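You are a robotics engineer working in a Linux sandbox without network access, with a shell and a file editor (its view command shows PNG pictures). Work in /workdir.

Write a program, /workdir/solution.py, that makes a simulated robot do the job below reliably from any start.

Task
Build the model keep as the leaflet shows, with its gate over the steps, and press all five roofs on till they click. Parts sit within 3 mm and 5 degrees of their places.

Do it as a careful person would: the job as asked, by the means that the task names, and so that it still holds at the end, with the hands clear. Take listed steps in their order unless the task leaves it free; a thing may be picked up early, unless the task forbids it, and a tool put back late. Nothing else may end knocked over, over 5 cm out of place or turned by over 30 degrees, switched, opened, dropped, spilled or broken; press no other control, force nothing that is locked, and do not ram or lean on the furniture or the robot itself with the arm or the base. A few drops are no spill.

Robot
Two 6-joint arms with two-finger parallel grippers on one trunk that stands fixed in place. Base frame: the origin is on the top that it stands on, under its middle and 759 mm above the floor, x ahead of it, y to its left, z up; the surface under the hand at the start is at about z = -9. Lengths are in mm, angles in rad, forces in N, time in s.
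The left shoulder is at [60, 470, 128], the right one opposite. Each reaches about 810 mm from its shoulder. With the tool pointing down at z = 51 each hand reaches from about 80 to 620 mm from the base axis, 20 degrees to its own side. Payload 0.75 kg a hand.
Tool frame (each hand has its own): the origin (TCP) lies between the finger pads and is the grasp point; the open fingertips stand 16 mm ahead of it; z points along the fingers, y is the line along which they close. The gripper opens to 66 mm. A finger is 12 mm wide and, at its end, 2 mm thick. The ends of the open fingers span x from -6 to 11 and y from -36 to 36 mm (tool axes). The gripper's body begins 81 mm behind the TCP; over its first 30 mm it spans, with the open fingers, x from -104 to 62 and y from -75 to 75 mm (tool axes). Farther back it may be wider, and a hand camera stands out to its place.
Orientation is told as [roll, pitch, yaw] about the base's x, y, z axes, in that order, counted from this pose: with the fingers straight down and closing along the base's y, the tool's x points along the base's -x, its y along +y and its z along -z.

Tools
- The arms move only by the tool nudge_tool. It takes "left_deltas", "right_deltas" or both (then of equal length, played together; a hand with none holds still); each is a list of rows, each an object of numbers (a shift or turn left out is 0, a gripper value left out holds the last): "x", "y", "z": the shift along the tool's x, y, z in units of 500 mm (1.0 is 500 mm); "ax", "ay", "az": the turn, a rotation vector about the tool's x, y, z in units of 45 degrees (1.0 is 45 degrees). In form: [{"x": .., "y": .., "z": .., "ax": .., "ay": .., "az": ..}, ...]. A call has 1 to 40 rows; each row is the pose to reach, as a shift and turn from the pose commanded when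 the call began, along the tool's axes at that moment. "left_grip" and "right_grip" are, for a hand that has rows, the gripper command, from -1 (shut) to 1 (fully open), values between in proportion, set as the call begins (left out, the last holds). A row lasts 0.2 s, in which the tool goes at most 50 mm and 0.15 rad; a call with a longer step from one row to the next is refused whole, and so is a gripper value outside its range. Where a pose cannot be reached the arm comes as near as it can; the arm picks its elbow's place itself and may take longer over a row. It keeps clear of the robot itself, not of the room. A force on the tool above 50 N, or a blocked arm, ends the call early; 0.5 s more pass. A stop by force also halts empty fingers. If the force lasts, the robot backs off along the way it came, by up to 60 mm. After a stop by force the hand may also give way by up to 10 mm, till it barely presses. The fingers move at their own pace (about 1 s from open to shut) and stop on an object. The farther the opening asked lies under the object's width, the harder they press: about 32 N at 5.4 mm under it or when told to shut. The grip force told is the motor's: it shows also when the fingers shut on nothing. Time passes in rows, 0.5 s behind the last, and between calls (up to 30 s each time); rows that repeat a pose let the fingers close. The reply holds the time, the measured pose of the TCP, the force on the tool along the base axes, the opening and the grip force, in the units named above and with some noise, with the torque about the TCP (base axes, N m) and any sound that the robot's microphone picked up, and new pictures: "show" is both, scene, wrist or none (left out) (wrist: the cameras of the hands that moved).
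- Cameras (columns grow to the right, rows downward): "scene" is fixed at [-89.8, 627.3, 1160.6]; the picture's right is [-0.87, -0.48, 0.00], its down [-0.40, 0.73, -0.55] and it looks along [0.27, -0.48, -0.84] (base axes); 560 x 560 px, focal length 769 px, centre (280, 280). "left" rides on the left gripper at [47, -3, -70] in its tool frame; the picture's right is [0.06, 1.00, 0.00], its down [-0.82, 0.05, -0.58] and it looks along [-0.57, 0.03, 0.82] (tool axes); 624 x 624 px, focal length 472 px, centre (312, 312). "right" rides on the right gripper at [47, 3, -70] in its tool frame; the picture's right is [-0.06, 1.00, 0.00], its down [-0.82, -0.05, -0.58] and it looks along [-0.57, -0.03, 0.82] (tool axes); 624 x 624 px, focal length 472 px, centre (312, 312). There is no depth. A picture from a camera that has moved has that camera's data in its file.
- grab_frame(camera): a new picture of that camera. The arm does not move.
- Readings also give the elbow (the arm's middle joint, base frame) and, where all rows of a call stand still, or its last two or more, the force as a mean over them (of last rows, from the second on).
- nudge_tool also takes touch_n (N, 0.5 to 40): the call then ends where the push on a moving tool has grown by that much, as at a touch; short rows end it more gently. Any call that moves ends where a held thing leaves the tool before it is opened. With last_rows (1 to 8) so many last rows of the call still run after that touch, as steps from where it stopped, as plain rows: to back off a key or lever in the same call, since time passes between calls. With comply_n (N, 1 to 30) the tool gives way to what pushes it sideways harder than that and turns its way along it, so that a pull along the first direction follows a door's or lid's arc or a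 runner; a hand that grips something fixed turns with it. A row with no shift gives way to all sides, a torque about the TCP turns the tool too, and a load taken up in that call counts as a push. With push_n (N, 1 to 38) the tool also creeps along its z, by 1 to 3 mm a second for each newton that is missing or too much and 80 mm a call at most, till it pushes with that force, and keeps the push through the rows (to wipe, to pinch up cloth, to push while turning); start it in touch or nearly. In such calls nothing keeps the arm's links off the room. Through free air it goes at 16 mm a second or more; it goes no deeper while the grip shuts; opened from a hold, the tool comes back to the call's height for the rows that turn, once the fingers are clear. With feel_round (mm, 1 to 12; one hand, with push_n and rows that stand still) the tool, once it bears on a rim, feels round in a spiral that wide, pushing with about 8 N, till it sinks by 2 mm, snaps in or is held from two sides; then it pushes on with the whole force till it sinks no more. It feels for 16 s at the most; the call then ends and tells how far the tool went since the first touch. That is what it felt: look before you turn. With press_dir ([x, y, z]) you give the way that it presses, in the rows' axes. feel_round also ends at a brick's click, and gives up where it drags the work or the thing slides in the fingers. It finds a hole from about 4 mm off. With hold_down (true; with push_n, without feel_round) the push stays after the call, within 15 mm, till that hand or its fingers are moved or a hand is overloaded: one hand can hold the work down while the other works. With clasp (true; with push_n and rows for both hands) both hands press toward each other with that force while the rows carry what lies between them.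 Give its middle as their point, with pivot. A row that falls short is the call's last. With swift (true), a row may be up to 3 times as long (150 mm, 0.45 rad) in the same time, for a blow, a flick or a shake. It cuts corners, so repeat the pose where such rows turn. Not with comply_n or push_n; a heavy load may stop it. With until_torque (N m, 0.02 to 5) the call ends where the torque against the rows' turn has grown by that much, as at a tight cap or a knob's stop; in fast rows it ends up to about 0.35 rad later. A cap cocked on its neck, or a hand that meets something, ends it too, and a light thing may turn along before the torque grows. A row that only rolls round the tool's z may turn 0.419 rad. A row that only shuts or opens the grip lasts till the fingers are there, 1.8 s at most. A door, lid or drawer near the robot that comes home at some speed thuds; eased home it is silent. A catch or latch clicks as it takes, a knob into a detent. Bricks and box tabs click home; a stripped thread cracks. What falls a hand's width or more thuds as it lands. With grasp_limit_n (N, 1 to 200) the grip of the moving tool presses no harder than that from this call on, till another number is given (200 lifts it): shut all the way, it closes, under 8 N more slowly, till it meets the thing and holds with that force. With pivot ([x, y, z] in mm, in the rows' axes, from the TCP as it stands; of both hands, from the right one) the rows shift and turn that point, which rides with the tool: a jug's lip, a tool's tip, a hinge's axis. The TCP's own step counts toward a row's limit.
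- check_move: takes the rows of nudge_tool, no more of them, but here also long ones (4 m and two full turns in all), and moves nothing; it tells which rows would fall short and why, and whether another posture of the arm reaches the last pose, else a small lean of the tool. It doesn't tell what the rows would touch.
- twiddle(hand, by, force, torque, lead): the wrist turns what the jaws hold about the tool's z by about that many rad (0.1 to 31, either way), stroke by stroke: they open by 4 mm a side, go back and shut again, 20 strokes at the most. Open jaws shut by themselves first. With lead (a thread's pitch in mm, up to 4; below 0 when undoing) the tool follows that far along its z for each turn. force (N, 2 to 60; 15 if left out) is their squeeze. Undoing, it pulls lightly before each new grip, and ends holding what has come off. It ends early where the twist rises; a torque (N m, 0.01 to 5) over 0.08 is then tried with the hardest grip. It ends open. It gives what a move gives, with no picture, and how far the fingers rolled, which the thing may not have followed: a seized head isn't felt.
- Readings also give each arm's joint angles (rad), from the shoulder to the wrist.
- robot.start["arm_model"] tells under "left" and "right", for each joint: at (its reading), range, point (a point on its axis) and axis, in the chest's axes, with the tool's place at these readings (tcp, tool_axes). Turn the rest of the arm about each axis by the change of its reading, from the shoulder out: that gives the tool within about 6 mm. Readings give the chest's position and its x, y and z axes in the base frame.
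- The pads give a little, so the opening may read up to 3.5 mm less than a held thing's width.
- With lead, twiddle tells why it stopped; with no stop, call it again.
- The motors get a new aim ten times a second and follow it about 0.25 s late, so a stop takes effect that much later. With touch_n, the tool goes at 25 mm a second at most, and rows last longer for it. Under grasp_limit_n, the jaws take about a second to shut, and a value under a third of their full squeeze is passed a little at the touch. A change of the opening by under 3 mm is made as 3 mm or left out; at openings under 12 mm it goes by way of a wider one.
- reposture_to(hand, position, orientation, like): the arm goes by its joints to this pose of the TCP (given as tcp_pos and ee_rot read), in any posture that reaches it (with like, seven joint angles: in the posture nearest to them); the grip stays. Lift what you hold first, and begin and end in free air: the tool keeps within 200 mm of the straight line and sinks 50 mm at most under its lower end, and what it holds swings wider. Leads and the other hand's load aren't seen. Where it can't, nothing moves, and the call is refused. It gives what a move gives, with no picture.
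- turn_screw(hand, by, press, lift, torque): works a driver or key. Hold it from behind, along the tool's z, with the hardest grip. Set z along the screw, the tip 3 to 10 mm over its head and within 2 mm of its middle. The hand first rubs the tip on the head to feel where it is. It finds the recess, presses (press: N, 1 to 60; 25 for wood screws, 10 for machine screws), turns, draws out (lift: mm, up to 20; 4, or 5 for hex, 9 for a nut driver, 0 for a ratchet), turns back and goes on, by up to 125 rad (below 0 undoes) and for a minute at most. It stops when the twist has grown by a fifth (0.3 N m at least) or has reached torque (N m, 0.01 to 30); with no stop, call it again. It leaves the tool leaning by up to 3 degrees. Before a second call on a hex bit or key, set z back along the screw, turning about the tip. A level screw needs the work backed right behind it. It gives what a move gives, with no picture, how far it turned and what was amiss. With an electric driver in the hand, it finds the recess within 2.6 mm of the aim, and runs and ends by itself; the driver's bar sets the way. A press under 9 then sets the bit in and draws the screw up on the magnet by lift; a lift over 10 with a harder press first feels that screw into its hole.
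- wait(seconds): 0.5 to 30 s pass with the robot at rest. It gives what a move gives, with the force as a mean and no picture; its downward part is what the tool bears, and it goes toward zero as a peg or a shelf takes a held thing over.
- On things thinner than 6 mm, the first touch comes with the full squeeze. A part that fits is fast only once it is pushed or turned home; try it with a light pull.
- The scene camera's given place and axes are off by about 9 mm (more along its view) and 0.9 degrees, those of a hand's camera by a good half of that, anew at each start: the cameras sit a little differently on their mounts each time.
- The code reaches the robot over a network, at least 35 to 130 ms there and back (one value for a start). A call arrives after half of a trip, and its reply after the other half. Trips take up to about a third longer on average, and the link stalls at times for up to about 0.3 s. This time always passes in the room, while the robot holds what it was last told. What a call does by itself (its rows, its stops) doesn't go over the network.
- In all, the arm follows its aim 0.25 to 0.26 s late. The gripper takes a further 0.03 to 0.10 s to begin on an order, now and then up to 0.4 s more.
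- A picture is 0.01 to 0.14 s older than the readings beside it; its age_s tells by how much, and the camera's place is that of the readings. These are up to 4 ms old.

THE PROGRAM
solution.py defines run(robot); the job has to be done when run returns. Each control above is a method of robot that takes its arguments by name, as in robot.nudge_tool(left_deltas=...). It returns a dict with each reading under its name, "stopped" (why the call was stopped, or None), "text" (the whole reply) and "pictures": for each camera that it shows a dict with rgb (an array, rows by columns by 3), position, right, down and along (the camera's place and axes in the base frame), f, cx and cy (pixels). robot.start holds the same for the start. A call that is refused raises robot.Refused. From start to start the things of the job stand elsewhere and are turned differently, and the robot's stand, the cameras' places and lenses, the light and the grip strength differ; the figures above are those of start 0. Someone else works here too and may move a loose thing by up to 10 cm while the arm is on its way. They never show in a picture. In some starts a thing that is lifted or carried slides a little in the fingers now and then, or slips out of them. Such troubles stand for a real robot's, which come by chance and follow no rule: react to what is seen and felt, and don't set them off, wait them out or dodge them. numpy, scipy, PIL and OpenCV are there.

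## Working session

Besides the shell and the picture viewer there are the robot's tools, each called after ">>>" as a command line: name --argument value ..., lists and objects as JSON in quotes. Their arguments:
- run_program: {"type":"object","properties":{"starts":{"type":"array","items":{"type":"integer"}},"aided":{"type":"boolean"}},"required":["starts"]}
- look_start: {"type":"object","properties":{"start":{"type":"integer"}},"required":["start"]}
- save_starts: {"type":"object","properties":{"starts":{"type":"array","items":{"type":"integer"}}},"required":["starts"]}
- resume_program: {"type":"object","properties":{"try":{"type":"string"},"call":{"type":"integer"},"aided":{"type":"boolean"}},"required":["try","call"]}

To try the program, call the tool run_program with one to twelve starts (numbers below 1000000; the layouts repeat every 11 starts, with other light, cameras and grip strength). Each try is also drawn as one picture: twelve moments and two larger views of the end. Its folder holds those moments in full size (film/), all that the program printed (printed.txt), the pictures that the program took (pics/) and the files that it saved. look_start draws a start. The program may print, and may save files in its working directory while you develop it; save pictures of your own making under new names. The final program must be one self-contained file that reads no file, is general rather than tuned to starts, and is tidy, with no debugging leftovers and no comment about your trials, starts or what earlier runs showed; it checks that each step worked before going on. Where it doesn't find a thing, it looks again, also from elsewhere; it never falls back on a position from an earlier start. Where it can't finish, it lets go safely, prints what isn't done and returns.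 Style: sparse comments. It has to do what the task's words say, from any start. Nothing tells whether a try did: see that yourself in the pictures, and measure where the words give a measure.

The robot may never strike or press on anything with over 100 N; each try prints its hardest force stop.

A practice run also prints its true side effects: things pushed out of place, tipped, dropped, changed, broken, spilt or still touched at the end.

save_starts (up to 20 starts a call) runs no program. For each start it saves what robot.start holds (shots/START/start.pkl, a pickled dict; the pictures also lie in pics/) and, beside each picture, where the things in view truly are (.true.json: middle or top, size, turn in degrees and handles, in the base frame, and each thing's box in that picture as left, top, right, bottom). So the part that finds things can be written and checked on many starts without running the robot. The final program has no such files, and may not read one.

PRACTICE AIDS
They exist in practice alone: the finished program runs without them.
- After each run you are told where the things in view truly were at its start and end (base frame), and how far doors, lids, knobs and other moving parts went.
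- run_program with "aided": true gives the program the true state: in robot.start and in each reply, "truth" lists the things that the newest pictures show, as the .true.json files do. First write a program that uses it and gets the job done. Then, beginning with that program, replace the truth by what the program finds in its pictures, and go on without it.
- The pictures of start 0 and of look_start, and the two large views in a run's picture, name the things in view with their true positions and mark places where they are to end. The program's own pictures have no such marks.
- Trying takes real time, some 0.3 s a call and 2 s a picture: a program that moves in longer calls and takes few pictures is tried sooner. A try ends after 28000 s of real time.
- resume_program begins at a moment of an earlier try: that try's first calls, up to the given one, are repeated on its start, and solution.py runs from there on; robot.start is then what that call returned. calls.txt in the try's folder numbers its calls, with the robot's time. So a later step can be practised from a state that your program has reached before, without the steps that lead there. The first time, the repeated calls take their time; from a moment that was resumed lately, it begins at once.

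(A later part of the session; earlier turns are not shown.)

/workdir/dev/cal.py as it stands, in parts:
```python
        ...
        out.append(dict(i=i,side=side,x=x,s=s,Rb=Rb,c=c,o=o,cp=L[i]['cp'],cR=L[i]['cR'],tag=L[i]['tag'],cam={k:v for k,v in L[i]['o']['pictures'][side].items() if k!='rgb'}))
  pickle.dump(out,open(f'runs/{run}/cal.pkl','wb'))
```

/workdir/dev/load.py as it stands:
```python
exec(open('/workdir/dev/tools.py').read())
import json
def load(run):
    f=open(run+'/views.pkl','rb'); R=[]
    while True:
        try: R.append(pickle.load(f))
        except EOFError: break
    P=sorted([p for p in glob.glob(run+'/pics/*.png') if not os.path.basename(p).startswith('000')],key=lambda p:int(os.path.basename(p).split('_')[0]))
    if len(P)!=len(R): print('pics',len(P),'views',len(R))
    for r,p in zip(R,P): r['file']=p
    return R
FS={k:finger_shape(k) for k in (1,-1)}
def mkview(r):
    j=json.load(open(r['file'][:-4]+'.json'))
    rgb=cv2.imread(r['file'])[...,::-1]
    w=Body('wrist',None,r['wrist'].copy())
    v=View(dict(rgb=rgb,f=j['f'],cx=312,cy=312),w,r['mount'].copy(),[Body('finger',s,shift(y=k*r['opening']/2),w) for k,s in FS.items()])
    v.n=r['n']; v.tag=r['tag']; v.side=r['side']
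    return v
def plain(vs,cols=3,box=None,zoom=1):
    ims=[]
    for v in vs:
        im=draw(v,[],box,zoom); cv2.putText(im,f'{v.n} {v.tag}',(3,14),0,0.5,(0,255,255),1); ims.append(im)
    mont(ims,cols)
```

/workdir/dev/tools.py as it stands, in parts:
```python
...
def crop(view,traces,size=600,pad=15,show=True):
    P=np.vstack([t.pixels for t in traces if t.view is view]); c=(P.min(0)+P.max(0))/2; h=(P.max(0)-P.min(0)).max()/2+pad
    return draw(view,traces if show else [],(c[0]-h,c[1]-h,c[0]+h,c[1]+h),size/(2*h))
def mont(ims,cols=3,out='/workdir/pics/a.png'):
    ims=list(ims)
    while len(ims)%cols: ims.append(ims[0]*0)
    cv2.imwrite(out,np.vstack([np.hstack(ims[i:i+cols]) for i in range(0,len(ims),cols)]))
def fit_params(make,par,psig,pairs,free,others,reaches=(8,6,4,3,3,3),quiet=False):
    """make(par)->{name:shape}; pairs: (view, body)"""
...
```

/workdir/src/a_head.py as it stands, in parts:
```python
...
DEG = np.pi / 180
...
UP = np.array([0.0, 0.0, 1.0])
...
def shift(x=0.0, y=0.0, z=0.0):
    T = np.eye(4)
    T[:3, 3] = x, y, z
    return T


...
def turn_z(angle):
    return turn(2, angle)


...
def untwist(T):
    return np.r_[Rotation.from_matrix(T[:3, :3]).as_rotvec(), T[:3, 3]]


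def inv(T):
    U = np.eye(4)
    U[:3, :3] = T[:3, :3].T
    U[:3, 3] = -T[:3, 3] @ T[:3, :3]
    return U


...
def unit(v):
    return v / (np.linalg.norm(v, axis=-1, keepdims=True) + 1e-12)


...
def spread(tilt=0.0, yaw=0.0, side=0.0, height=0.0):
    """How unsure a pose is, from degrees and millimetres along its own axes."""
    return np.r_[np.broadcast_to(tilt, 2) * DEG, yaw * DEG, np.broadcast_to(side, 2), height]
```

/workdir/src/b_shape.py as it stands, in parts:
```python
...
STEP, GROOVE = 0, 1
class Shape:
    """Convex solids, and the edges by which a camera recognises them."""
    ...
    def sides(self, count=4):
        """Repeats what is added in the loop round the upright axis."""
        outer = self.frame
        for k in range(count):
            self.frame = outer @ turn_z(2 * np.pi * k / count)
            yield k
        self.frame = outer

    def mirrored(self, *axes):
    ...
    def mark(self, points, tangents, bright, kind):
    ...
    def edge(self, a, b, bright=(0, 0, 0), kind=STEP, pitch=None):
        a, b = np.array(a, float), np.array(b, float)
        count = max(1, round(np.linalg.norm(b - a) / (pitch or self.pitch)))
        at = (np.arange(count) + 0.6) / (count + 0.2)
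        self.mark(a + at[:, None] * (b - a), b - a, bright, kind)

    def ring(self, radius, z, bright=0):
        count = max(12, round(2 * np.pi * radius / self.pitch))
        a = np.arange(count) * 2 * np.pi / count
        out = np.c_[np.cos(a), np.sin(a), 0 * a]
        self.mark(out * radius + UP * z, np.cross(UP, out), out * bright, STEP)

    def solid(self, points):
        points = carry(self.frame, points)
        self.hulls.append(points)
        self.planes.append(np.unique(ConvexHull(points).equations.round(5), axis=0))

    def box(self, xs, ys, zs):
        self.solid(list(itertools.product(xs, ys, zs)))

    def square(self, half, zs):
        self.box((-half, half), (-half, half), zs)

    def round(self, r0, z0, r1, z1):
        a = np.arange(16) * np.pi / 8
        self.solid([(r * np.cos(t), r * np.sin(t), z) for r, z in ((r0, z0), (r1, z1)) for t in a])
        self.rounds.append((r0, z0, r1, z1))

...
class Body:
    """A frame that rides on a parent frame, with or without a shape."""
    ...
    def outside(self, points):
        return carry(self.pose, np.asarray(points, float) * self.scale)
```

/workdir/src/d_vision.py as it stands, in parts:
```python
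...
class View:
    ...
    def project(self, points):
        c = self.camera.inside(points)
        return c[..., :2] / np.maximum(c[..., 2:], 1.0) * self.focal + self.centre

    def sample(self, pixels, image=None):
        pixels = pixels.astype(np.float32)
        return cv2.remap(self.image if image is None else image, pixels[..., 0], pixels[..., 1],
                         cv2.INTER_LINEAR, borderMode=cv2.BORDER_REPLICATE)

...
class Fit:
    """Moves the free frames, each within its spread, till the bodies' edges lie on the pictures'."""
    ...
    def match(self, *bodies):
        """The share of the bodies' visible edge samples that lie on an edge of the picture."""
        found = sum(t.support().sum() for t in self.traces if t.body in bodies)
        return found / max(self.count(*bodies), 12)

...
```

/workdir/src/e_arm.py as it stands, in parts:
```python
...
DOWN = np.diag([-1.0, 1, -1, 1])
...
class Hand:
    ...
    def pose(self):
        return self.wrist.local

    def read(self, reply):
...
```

View /workdir/pics/a.png

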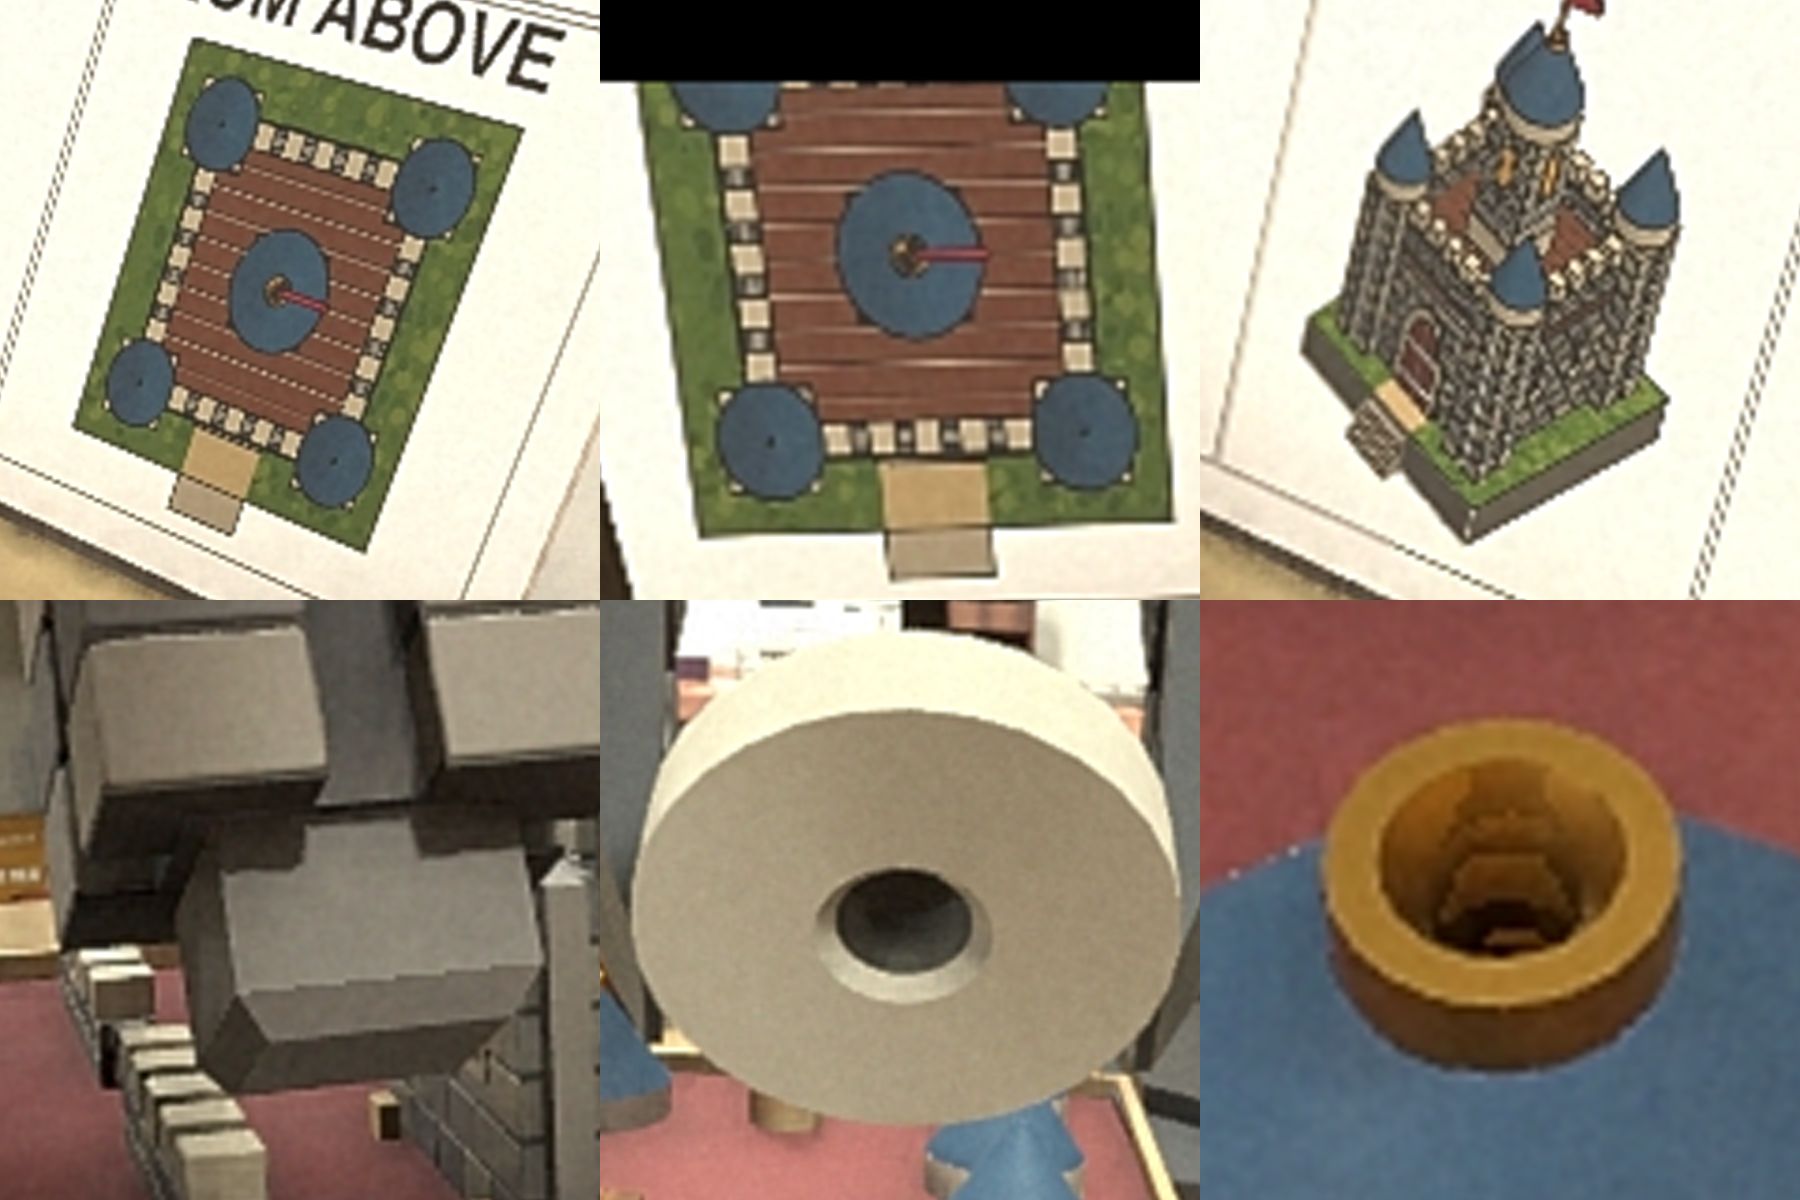

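```bash
cd /workdir && cat > dev/fit1.py <<'E'
exec(open('/workdir/dev/load.py').read())
RUN='/workdir/runs/007_start5'
R={r['n']:r for r in load(RUN)}; cal=pickle.load(open(RUN+'/cal.pkl','rb')); S=cal['scale']
V={}
def view(n):
    if n not in V: V[n]=mkview(R[n])
    return V[n]
def unproject(v,x,y,z,flip=True):
    if flip: x,y=623-x,623-y
    d=v.camera.pose[:3,:3]@np.r_[(np.array([x,y])-v.centre)/v.focal,1]; e=v.camera.at
    return e+d*(z-e[2])/d[2]
def tri(*obs):
    A=np.zeros((3,3));b=np.zeros(3)
    for n,x,y in obs:
        v=view(n); e=v.camera.at; d=unit(unproject(v,x,y,-500)-e); M=np.eye(3)-np.outer(d,d); A+=M; b+=M@e
    return np.linalg.solve(A,b)
class P:
    def __init__(s,d): s.__dict__.update(d)
def tower(p):
    p=P(p); s=Shape(2.0)
    s.square(p.core,(0,p.Hc)); s.square(p.peg,(-p.pz,0))
    for _ in s.sides():
        s.box((p.g,p.W),(p.g,p.W),(0,p.H-p.c))
        s.solid([(x,y,z) for i,z in ((p.g,p.H-p.c),(p.gi,p.H)) for x in (i,p.W) for y in (i,p.W)])
        s.edge((p.W,p.W,1),(p.W,p.W,p.H-1),pitch=4)
        s.edge((p.core,-4,p.Hc),(p.core,4,p.Hc))
        s.edge((p.peg,p.peg,-1),(p.peg,p.peg,-p.pz),pitch=1)
        s.edge((p.peg,-p.peg,-p.pz),(p.peg,p.peg,-p.pz),pitch=1)
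        s.edge((p.pb,-p.pb,-p.pl),(p.pb,p.pb,-p.pl),pitch=1)
        s.edge((p.pb,p.pb,-p.pl),(p.peg,p.peg,-p.pz),pitch=1)
        for _ in s.mirrored(1):
            s.edge((p.W,p.gi,p.H),(p.W,p.W,p.H),pitch=1.5)
            s.edge((p.gi,p.gi,p.H),(p.gi,p.W,p.H),pitch=1.5)
            s.edge((p.W,p.g,1),(p.W,p.g,p.H-p.c),(0,1,0),pitch=3)
            s.edge((p.W,p.g,0),(p.W,p.W,0))
            s.edge((p.W,p.g,p.H-p.c),(p.W,p.W,p.H-p.c),(0,0,1))
            for k in range(8): s.edge((p.W,5,p.c0+k*p.cp),(p.W,15,p.c0+k*p.cp),kind=GROOVE,pitch=3)
    s.solid([(x*h,y*h,z) for h,z in ((p.peg,-p.pz),(p.pb,-p.pl)) for x in (-1,1) for y in (-1,1)])
    s.round(p.sr,p.Hc,p.sr,p.sz); s.round(p.sr,p.sz,p.st,p.sh); s.ring(p.st,p.sh); s.ring(p.sr,p.sz)
    return {'tower':s}
def wf(vs,k=1): return {v.wrist:spread(.1*k,.1*k,.4*k,.4*k) for v in vs}
E
cat > /tmp/t.py <<'E'
exec(open('/workdir/dev/fit1.py').read())
top=tri((48,333,349),(50,950-624,341),(52,1566-1248,346),(54,325,967-624)); print(top,S)
print([ (t['name'],t['centre'],t['foot_top_z'],t['yaw']) for t in R[42]['truth']])
par=dict(W=17,H=83,Hc=83,c=4,g=3.5,gi=5.5,core=11.5,peg=9.3,pz=10.5,pb=7,pl=14,sr=4.7,sz=89,st=3.7,sh=90,c0=9,cp=10)
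b=Body('tower',tower(par)['tower'],shift(*top-UP*90*S)@turn_z(-2*DEG),scale=S)
vs=[view(n) for n in (48,50,52,54,56,58,92,95)]
f=Fit(vs,[b],{b:spread(1,3,2,2)}); print(f.match(b),b.at,untwist(b.pose)[:3]/DEG)
# held
hv=[view(n) for n in (102,104,106,108,110,112)]
hb=[Body('tower',b.shape,inv(view(97).wrist.pose)@b.pose,view(n).wrist,S) for n in (102,106,110)]
pairs=[(v,b) for v in vs]
for k,h in enumerate(hb):
    f=Fit(hv[2*k:2*k+1],[h],{h:spread(3,3,3,3)});  print(f.match(h),untwist(h.local@DOWN))
    f=Fit(hv[2*k:2*k+2],[h],{h:spread(1,1,2,2),**wf(hv[2*k+1:2*k+2],2)}); print(f.match(h),untwist(h.local@DOWN),untwist(inv(R[hv[2*k+1].n]['wrist'])@hv[2*k+1].wrist.local)); pairs+=[(v,h) for v in hv[2*k:2*k+2]]
free={b:spread(1,1,1,1),**wf(vs+hv[1::2]),**{h:spread(1,1,1,1) for h in hb}}
for _ in range(2): par,T=fit_params(tower,par,{'*':1,'cp':.3},pairs,free,[])
mont([crop(v,T) for v in [vs[0],vs[3],vs[7],hv[0],hv[1],hv[5]]])
print(b.at,untwist(b.pose)[:3]/DEG)
for v in vs: print(v.n,untwist(inv(R[v.n]['wrist'])@v.wrist.local)*[1e3,1e3,1e3,1,1,1])
E
OMP_NUM_THREADS=1 python3 /tmp/t.py
```

```text
[437.4  271.62 107.41] 1.0581666178615412
[('keep base', [240.0, -32.0, 3.0], [-8.0, 14.0], -100.0), ('corner tower', [435.0, 337.0, 52.0], [-3.0, 108.0], -92.0), ('corner tower', [433.0, 271.0, 52.0], [-3.0, 108.0], -92.0), ('corner tower', [431.0, 204.0, 52.0], [-3.0, 108.0], -92.0), ('corner tower', [430.0, 138.0, 52.0], [-3.0, 108.0], -92.0), ('gate wall', [320.0, 305.0, 26.0], [-3.0, 55.0], -92.0), ('battlement', [270.0, 306.0, 8.0], [-3.0, 19.0], -92.0), ('window wall', [317.0, 176.0, 26.0], [-3.0, 55.0], -92.0), ('battlement', [266.0, 177.0, 8.0], [-3.0, 19.0], -92.0), ('window wall', [370.0, 303.0, 26.0], [-3.0, 55.0], -92.0), ('battlement', [221.0, 307.0, 8.0], [-3.0, 19.0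], -92.0), ('window wall', [367.0, 175.0, 26.0], [-3.0, 55.0], -92.0), ('battlement', [218.0, 179.0, 8.0], [-3.0, 19.0], -92.0), ('plank deck', [368.0, -283.0, 7.0], [-3.0, 17.0], -91.0), ('beacon tower', [410.0, -418.0, 36.0], [-3.0, 76.0], -91.0), ('model flag', [267.0, -429.0, 31.0], [-1.0, 63.0], -91.0)]
0.7111092 [437.51 271.5   12.67] [-0.11 -0.19 -1.48]
0.7615061 [-0.01  0.04 -0.01 -2.32  0.92 90.88]
0.7207356 [-0.01  0.06 -0.   -0.61  0.8  90.2 ] [-0.    0.   -0.    0.44  0.86 -0.03]
0.732043 [-0.01  0.04 -0.01 -2.26  0.69 90.8 ]
0.70060635 [-0.01  0.05 -0.01 -1.04  0.93 90.24] [-0.   -0.    0.    1.23 -0.19 -0.6 ]
0.79873747 [-0.01  0.04 -0.01 -2.25  0.84 90.64]
0.74983174 [-0.01  0.04 -0.01 -2.2   0.73 90.65] [ 0.    0.   -0.   -0.17 -0.78 -0.92]
W=16.96(0.02) H=83.69(0.12) Hc=83.62(0.13) c=5.07(0.06) g=3.67(0.02) gi=5.38(0.01) core=11.34(0.03) peg=9.51(0.05) pz=11.23(0.10) pb=7.61(0.11) pl=13.90(0.10) sr=4.67(0.03) sz=89.77(0.13) st=3.24(0.04) sh=91.21(0.13) c0=9.47(0.10) cp=9.81(0.02) | n 5332 match 0.84 mad 0.30
W=16.93(0.02) H=83.85(0.11) Hc=83.79(0.13) c=5.09(0.06) g=3.67(0.02) gi=5.37(0.01) core=11.31(0.03) peg=9.55(0.05) pz=11.26(0.10) pb=7.66(0.10) pl=13.93(0.09) sr=4.66(0.03) sz=89.92(0.13) st=3.24(0.04) sh=91.36(0.13) c0=9.63(0.09) cp=9.81(0.02) | n 5332 match 0.84 mad 0.26
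[437.14 271.57  12.74] [-0.11 -0.09 -1.39]
48 [-0.41  0.38  0.75  0.32  0.06  1.  ]
50 [ 0.75  0.81  0.11 -0.1   0.07 -0.19]
52 [-0.81  3.91  0.62 -0.55 -0.32 -0.38]
54 [ 0.55  3.63 -0.14 -0.48 -0.53 -0.62]
56 [ 2.43 -1.09 -1.47 -0.88  0.2   0.25]
58 [ 0.14  0.11  0.82 -0.38  0.04  0.51]
92 [ 1.12  3.67 -0.26 -0.23  0.11  0.33]
95 [ 3.26 -1.05 -0.85 -0.38 -0.06 -0.38]
```

View /workdir/pics/a.png

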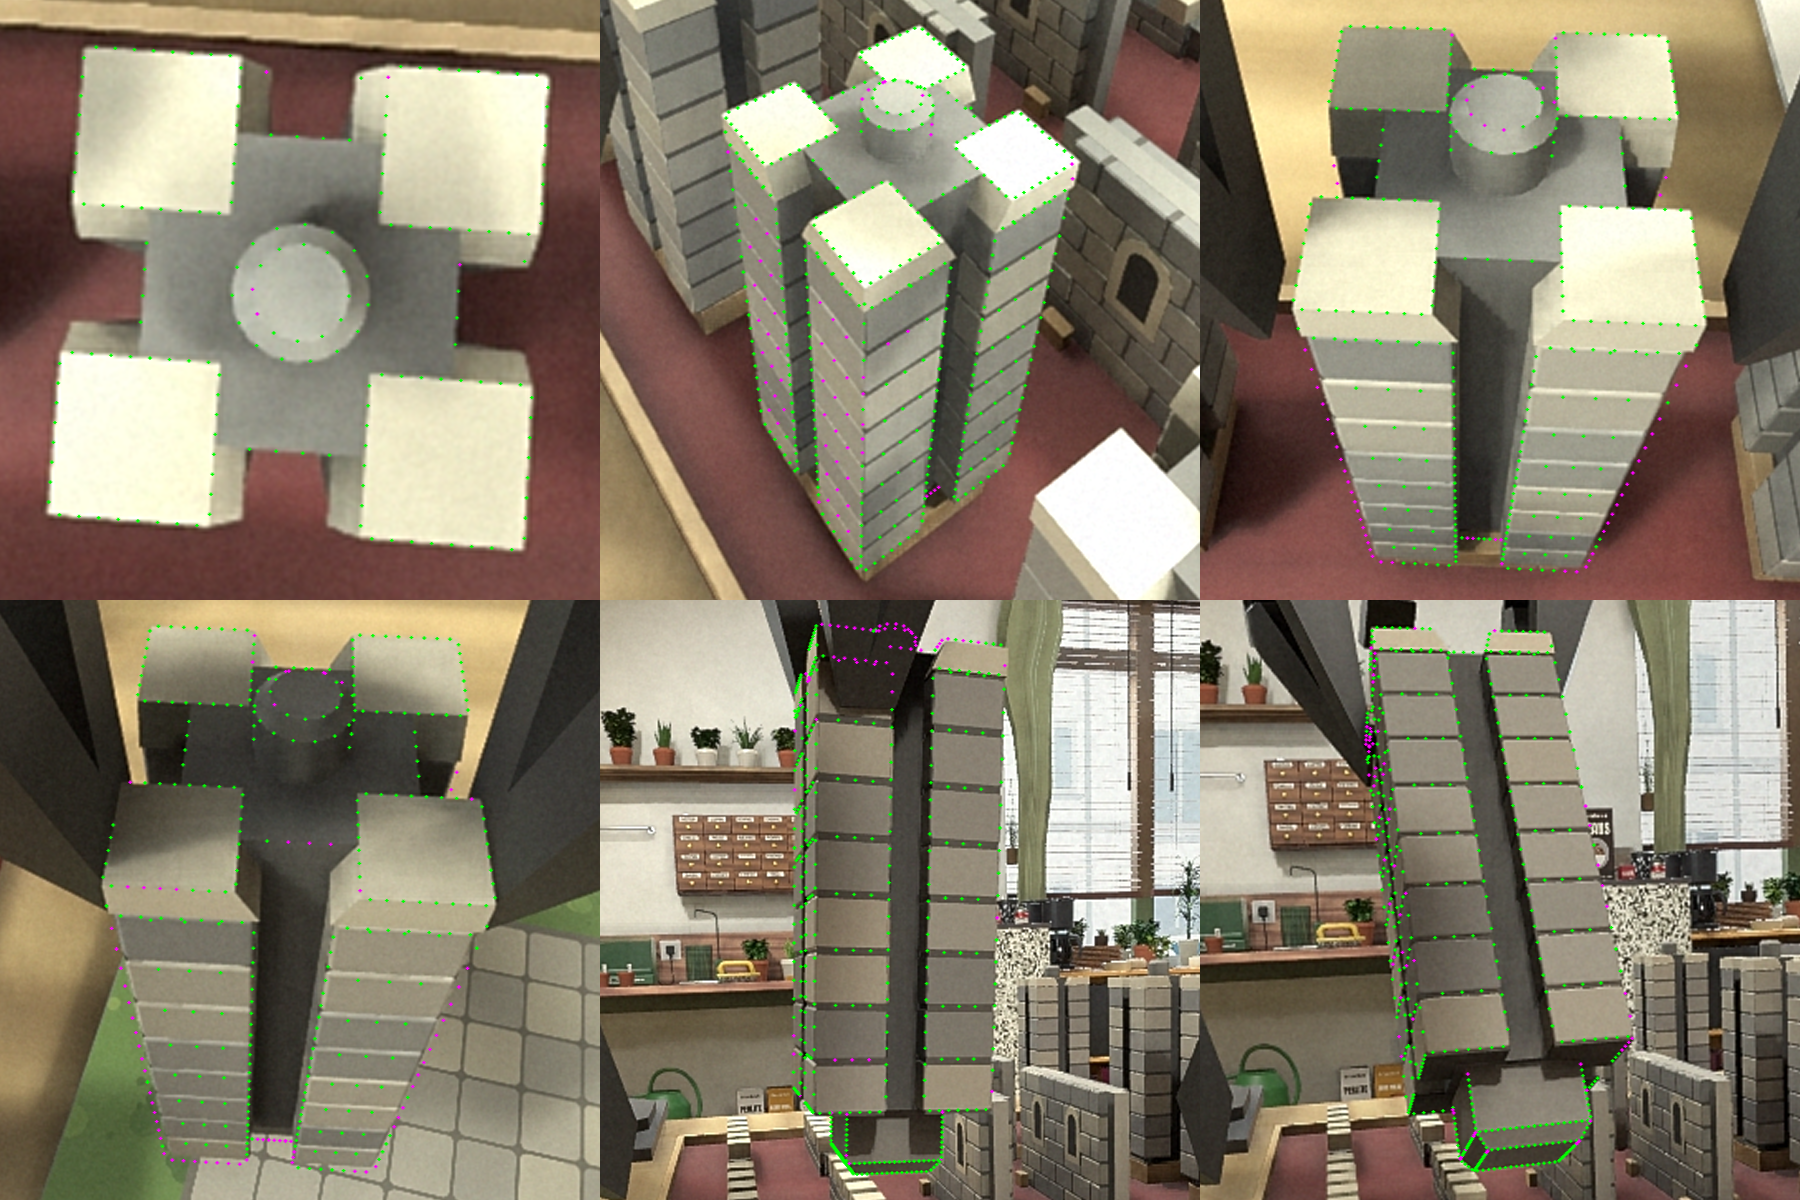

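```bash
cd /workdir && cat >> dev/fit1.py <<'E'
def tower(p):
    p=P(p); s=Shape(2.0)
    s.square(p.core,(0,p.H)); s.square(p.peg,(-p.pz,0))
    for _ in s.mirrored(0,1):
        s.box((p.gx,p.Wx),(p.gy,p.Wy),(p.z0,p.H-p.c))
        s.edge((p.Wx,p.Wy,1),(p.Wx,p.Wy,p.H-6),pitch=4)
    for k in s.sides():
        W,g,e=((p.Wx,p.gy,p.Wy),(p.Wy,p.gx,p.Wx))[k%2]
        s.solid([(x,y,z) for i,z in ((p.g,p.H-p.c),(p.gi,p.H)) for x in (i,p.W) for y in (i,p.W)])
        s.edge((p.core,-4,p.H),(p.core,4,p.H))
        s.edge((p.peg,p.peg,-1),(p.peg,p.peg,-p.pz),pitch=1)
        s.edge((p.peg,-p.peg,-p.pz),(p.peg,p.peg,-p.pz),pitch=1)
        s.edge((p.pb,-p.pb,-p.pl),(p.pb,p.pb,-p.pl),pitch=1)
        s.edge((p.pb,p.pb,-p.pl),(p.peg,p.peg,-p.pz),pitch=1)
        s.edge((p.W,p.W,p.H),(p.W,p.W,p.H-p.c))
        for _ in s.mirrored(1):
            s.edge((p.W,p.gi,p.H),(p.W,p.W,p.H),pitch=1.5)
            s.edge((p.gi,p.gi,p.H),(p.gi,p.W,p.H),pitch=1.5)
            s.edge((p.W,p.gi,p.H),(p.W,p.g,p.H-p.c),pitch=1.5)
            s.edge((W,g,1),(W,g,p.H-p.c),(0,1,0),pitch=3)
            s.edge((W,g,p.z0),(W,e,p.z0))
            s.edge((p.W,p.g,p.H-p.c),(p.W,p.W,p.H-p.c),(0,0,1))
            for j in range(7): s.edge((W,5,p.c0+j*p.cp),(W,15,p.c0+j*p.cp),kind=GROOVE,pitch=3)
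    s.solid([(x*h,y*h,z) for h,z in ((p.peg,-p.pz),(p.pb,-p.pl)) for x in (-1,1) for y in (-1,1)])
    s.round(p.sr,p.H,p.sr,p.sz); s.round(p.sr,p.sz,p.st,p.sh); s.ring(p.st,p.sh); s.ring(p.sr,p.sz)
    return {'tower':s}
E
sed -i 's/^par=dict.*/par=dict(W=17,Wx=17,Wy=16.5,gx=3.6,gy=4,z0=0.4,H=83.8,c=5,g=3.5,gi=5.4,core=11.3,peg=9.5,pz=11.2,pb=7.6,pl=14,sr=4.7,sz=89.9,st=3.2,sh=91.3,c0=9.8,cp=9.8)/; s/UP\*90/UP*91.3/; /^print(\[ (t/d' /tmp/t.py
sed -i "s/'cp':.3}/'cp':.3,'pl':0}/; s/^mont.*/mont([crop(v,T,900,5) for v in [vs[4],vs[7]]],2)/" /tmp/t.py
OMP_NUM_THREADS=1 python3 /tmp/t.py
```

```text
[437.4  271.62 107.41] 1.0581666178615412
0.76540065 [437.68 271.79  11.82] [ 0.07 -0.31 -1.33]
0.841403 [-0.01  0.05 -0.01 -0.69  1.06 90.88]
0.8588662 [-0.01  0.05 -0.01 -0.53  1.17 90.86] [-0.    0.   -0.    1.68  1.19 -0.6 ]
0.86027896 [-0.01  0.05 -0.01 -1.31  1.13 91.03]
0.82187986 [-0.01  0.05 -0.   -0.95  0.98 90.94] [ 0.    0.   -0.    1.24 -0.32 -0.4 ]
0.7699444 [-0.01  0.04 -0.   -2.19  0.99 91.08]
0.8056122 [-0.01  0.05 -0.   -0.45  1.04 90.82] [ 0.    0.    0.    0.17 -0.94 -0.09]
W=17.07(0.02) Wx=17.06(0.03) Wy=16.50(0.03) gx=3.60(0.04) gy=3.69(0.02) z0=-0.04(0.10) H=83.66(0.12) c=5.00(1.00) g=3.17(0.07) gi=5.41(0.01) core=11.38(0.03) peg=9.55(0.05) pz=11.32(0.09) pb=7.67(0.11) sr=4.69(0.03) sz=89.76(0.13) st=3.26(0.04) sh=91.22(0.14) c0=9.45(0.10) cp=9.81(0.02) | n 5552 match 0.88 mad 0.23
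W=17.06(0.02) Wx=17.05(0.03) Wy=16.50(0.03) gx=3.61(0.04) gy=3.69(0.02) z0=-0.07(0.10) H=83.71(0.12) c=5.00(1.00) g=3.17(0.07) gi=5.40(0.01) core=11.38(0.03) peg=9.56(0.05) pz=11.34(0.09) pb=7.69(0.11) sr=4.69(0.03) sz=89.80(0.13) st=3.26(0.04) sh=91.25(0.14) c0=9.46(0.10) cp=9.82(0.02) | n 5552 match 0.88 mad 0.22
[437.2  271.96  12.47] [ 0.15 -0.01 -1.34]
48 [-0.43  0.39  0.42  0.38  0.06  0.56]
50 [ 2.16  0.37 -0.36 -0.24  0.22  0.03]
52 [ 0.12  0.94  0.37 -0.3  -0.14 -0.21]
54 [ 1.57  2.02 -0.46 -0.32 -0.28  0.05]
56 [ 1.49 -1.59 -0.65 -0.6   0.19  0.2 ]
58 [ 0.36 -0.45  0.56 -0.19 -0.04  0.14]
92 [ 0.04  1.14  0.16 -0.02  0.07  0.2 ]
95 [ 0.96 -1.18 -0.41 -0.15 -0.03 -0.45]
```

View /workdir/pics/a.png

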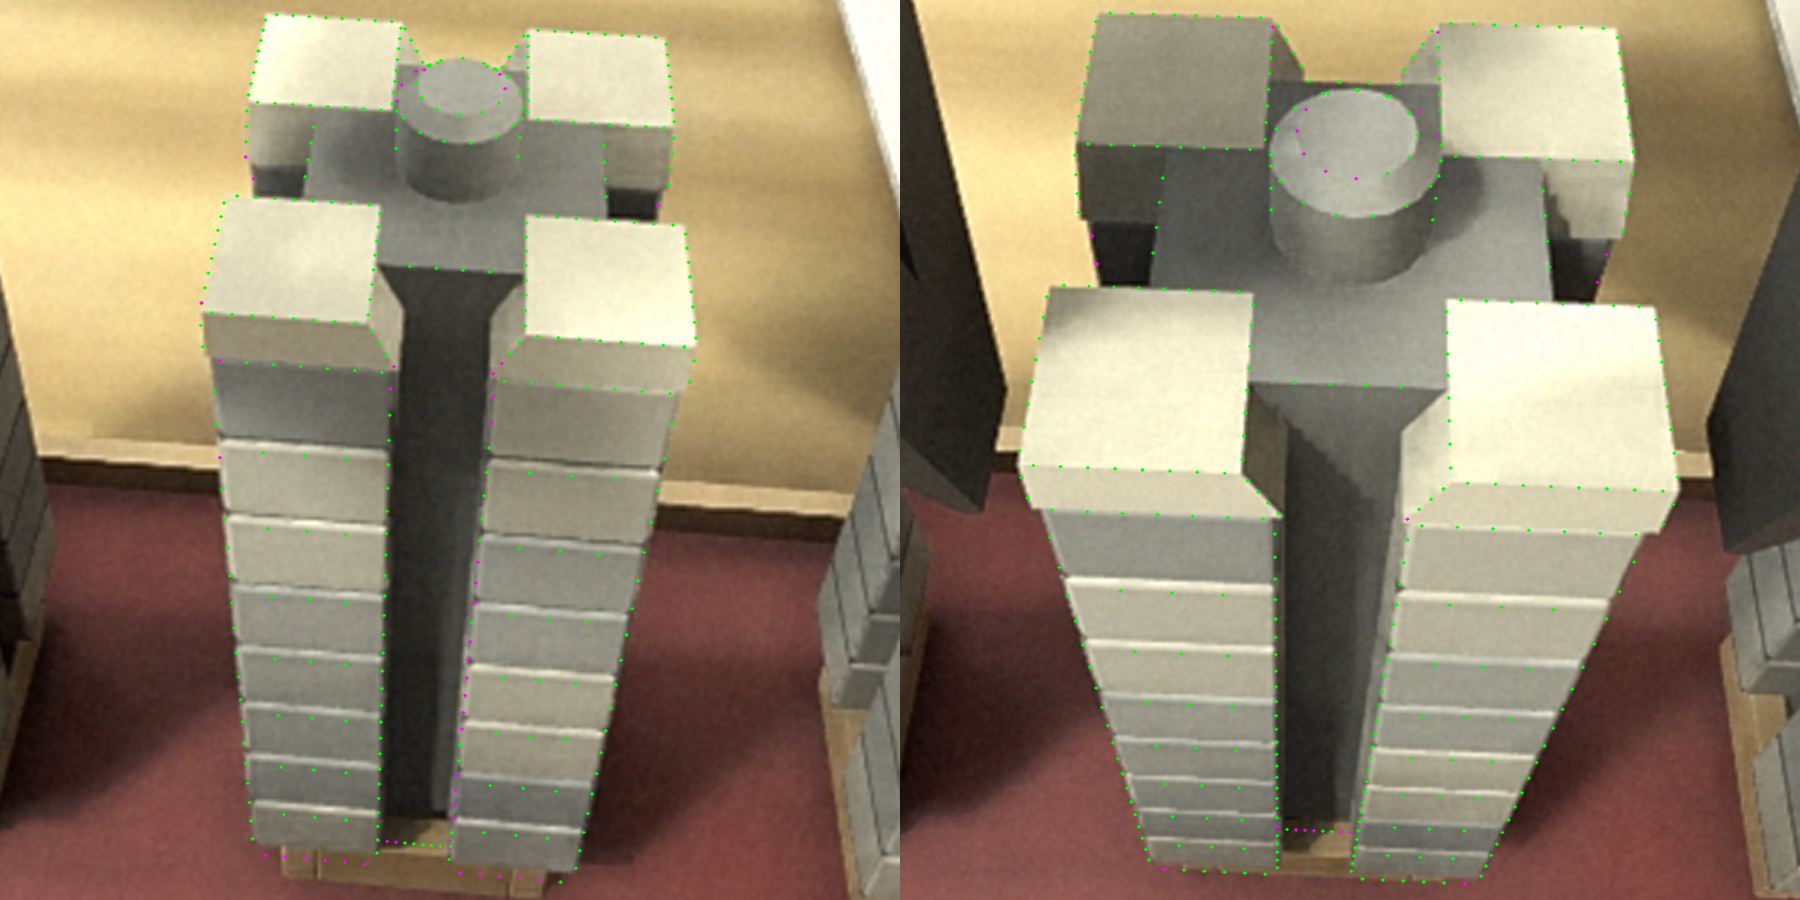

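```bash
cd /workdir && cat >> dev/fit1.py <<'E'
def arch(s,x,y,r,z0,z1,b):
    for sg in (1,-1): s.edge((x,y+sg*r,z0),(x,y+sg*r,z1),(0,sg*b,0),pitch=2)
    a=np.linspace(0.15,np.pi-0.15,8); o=np.c_[0*a,np.cos(a),np.sin(a)]
    s.mark([x,y,z1]+r*o,np.cross([1,0,0],o),o*b,STEP)
def panel(p):
    s=Shape(2.5)
    s.box((-p.T,p.T),(-p.L,p.L),(p.z0,p.H))
    s.solid([(sx*t,sy*l,z) for t,l,z in ((p.tb,p.lb,0),(p.t,p.l,p.zc),(p.t,p.l,p.h)) for sx in (1,-1) for sy in (1,-1)])
    for _ in s.mirrored(0,1):
        s.edge((p.T,0,p.H),(p.T,p.L,p.H)); s.edge((p.T,0,p.z0),(p.T,p.L,p.z0))
        s.edge((p.T,p.L,1),(p.T,p.L,p.H)); s.edge((p.t,p.L,p.H),(p.T,p.L,p.H),pitch=1.4)
        s.edge((p.t,p.L,p.h),(p.t,p.l,p.h),pitch=1.4); s.edge((0,p.l,p.h),(p.t,p.l,p.h),pitch=.9)
        s.edge((p.t,p.l,p.zc),(p.t,p.l,p.h)); s.edge((p.t,p.l,p.zc),(p.tb,p.lb,0),pitch=1.4)
    return s
def wall(p):
    p=P(p); s=panel(p); g=panel(p)
    for _ in s.mirrored(0,1):
        arch(s,p.wx,p.wy,p.wr,p.w0,p.w1,1); s.edge((p.wx,p.wy-p.wr,p.w0),(p.wx,p.wy+p.wr,p.w0),(0,0,-1),pitch=1.5)
        arch(s,p.fx,p.wy,p.fr,p.f0,p.f1,0); s.edge((p.fx,p.wy-p.fr,p.f0),(p.fx,p.wy+p.fr,p.f0))
    for _ in g.mirrored(0):
        arch(g,p.gx,0,p.gr,1,p.g1,1); arch(g,p.hx,0,p.hr,1,p.h1,0)
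    return {'wall':s,'gate':g}
def batt(p):
    p=P(p); s=panel(p)
    for k in range(-2,3):
        s.frame=shift(y=k*p.mp); s.box((-p.mx,p.mx),(-p.my,p.my),(p.H,p.mz))
        for _ in s.mirrored(0): s.edge((p.mx,-p.my+.5,p.mz),(p.mx,p.my-.5,p.mz),(-1,0,0)); s.edge((p.mx,-p.my+.5,p.m0),(p.mx,p.my-.5,p.m0),(0,0,1))
        for _ in s.mirrored(1): s.edge((-p.mx+.5,p.my,p.mz),(p.mx-.5,p.my,p.mz),(0,-1,0))
        for _ in s.mirrored(0,1): s.edge((p.mx,p.my,p.m0+.5),(p.mx,p.my,p.mz-.5))
    return {'battlement':s}
def things(n): return sorted([shift(t['centre'][0]+4,t['centre'][1]+1,-2.5) @ turn_z((t['yaw'] + 90.7) * DEG) for t in R[42]['truth'] if t['name'] == n], key=lambda T: T[1, 3] + T[0, 3] * .5)
def face(v,b,x,ys,zs,k=8):
    Y,Z=np.meshgrid(np.arange(ys[1],ys[0],-1/k),np.arange(zs[1],zs[0],-1/k))
    im=v.sample(v.project(b.outside(np.stack([Y*0+x,Y,Z],-1))),v.rgb)[...,::-1].copy()
    for y in range(int(ys[0]),int(ys[1])):
        if y%10==0: im[::4,min(int((ys[1]-y)*k),im.shape[1]-1)]=(0,255,255)
    for z in range(int(zs[0]),int(zs[1])):
        if z%10==0: im[min(int((zs[1]-z)*k),im.shape[0]-1),::4]=(0,255,255)
    return im
E
cat > /tmp/t.py <<'E'
exec(open('/workdir/dev/fit1.py').read())
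par=dict(T=5.5,L=40.3,H=54.5,z0=.5,t=2.7,l=46.5,h=55,tb=1.5,lb=44.5,zc=4,wx=6.5,wy=18,wr=3.5,w0=23,w1=37,fx=6.3,fr=6.5,f0=20,f1=37,gx=7,gr=15,g1=22,hx=7,hr=19,h1=22)
M=wall(par)
bs=[Body('wall',M['wall'],T,scale=S) for T in things('window wall')]+[Body('gate',M['gate'],T,scale=S) for T in things('gate wall')]
bp=dict(T=5.5,L=40.3,H=12,z0=.5,t=2.7,l=46.5,h=12.5,tb=1.5,lb=44.5,zc=4,mp=17.7,mx=5.3,my=5.3,mz=21,m0=12.5)
bb=[Body('battlement',batt(bp)['battlement'],T,scale=S) for T in things('battlement')]
vs=[view(n) for n in (42,44,46,54,60,62,64,66,68,71,73,75,77,79,81,83,85,87,89)]
for b in bs+bb:
    f=Fit(vs,[b],{b:spread(.1,2,2,1)},bs+bb); print(b.name,round(f.match(b),2),b.at,untwist(b.pose)[:3]/DEG)
free={**{b:spread(.2,1,1,.3) for b in bs+bb},**wf(vs)}
pairs=[(v,b) for v in vs for b in bs+bb]
for _ in range(2):
    bp,T=fit_params(batt,bp,{'*':1,'z0':0},pairs,free,bs+bb,reaches=(5,4,3,3))
    par,T=fit_params(wall,par,{'*':1,'z0':0},pairs,free,bs+bb,reaches=(8,6,4,3,3))
for b in bs+bb: print(b.name,b.at,untwist(b.pose)[:3]/DEG)
def c(n,b): return crop(view(n),[t for t in T if t.body is b],600,5)
mont([c(87,bs[0]),c(73,bs[3]),c(77,bs[3]),c(87,bb[0]),c(83,bb[0]),c(66,bs[0])])
E
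OMP_NUM_THREADS=1 python3 /tmp/t.py
```

```text
wall 0.58 [320.77 176.1   -2.13] [-0.09  0.23 -1.63]
wall 0.54 [371.06 175.18  -2.03] [ 0.02  0.09 -1.68]
wall 0.59 [373.81 303.63  -2.01] [ 0.02  0.04 -0.93]
gate 0.5 [324.22 304.85  -2.05] [ 0.06  0.04 -1.15]
battlement 0.65 [222.82 178.21  -3.1 ] [ 0.02  0.02 -1.31]
battlement 0.64 [271.23 177.09  -2.9 ] [ 0.08 -0.06 -1.21]
battlement 0.58 [225.83 307.13  -2.9 ] [ 0.    0.02 -1.27]
battlement 0.61 [273.9  306.14  -3.2 ] [-0.07 -0.04 -1.25]
T=5.48(0.02) L=40.66(0.05) H=11.74(0.07) t=2.92(0.02) l=46.55(0.03) h=12.59(0.08) tb=2.36(0.17) lb=44.46(0.32) zc=3.33(0.32) mp=17.08(0.01) mx=5.64(0.01) my=5.17(0.01) mz=20.87(0.07) m0=12.43(0.10) | n 25936 match 0.71 mad 0.47
T=6.42(0.01) L=40.50(0.03) H=54.46(0.08) t=2.91(0.02) l=46.53(0.02) h=54.96(0.09) tb=1.94(0.23) lb=45.90(0.21) zc=3.45(0.45) wx=6.95(0.03) wy=18.01(0.02) wr=3.72(0.03) w0=25.40(0.11) w1=38.40(0.13) fx=6.97(0.03) fr=6.65(0.03) f0=18.23(0.13) f1=35.48(0.15) gx=8.67(0.07) gr=15.23(0.07) g1=22.00(1.00) hx=6.43(0.12) hr=18.82(0.16) h1=22.00(1.00) | n 25658 match 0.86 mad 0.23
T=5.50(0.02) L=40.67(0.05) H=11.62(0.07) t=2.92(0.02) l=46.56(0.03) h=12.43(0.08) tb=2.38(0.16) lb=44.42(0.34) zc=2.98(0.31) mp=17.08(0.01) mx=5.64(0.01) my=5.17(0.01) mz=20.71(0.07) m0=12.24(0.10) | n 25887 match 0.86 mad 0.24
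T=6.43(0.01) L=40.52(0.03) H=54.47(0.08) t=2.91(0.02) l=46.53(0.02) h=54.99(0.09) tb=2.12(0.19) lb=45.95(0.20) zc=3.59(0.49) wx=6.97(0.03) wy=18.01(0.02) wr=3.72(0.03) w0=25.49(0.11) w1=38.48(0.13) fx=6.97(0.03) fr=6.66(0.03) f0=18.20(0.13) f1=35.48(0.15) gx=8.71(0.08) gr=15.23(0.07) g1=22.00(1.00) hx=6.43(0.12) hr=18.80(0.16) h1=22.00(1.00) | n 25900 match 0.86 mad 0.23
wall [321.49 176.13  -2.15] [ 0.03 -0.11 -1.26]
wall [371.64 175.01  -2.17] [ 0.01 -0.08 -1.25]
wall [374.6  303.46  -2.19] [ 0.02 -0.18 -1.23]
gate [324.5  304.55  -2.23] [-0.04 -0.26 -1.25]
battlement [223.04 178.34  -2.31] [ 0.    0.16 -1.29]
battlement [271.31 177.23  -2.3 ] [-0.02 -0.21 -1.28]
battlement [225.83 306.79  -2.44] [-0.19  0.35 -1.19]
battlement [274.17 305.73  -2.38] [-0.02 -0.16 -1.29]
```

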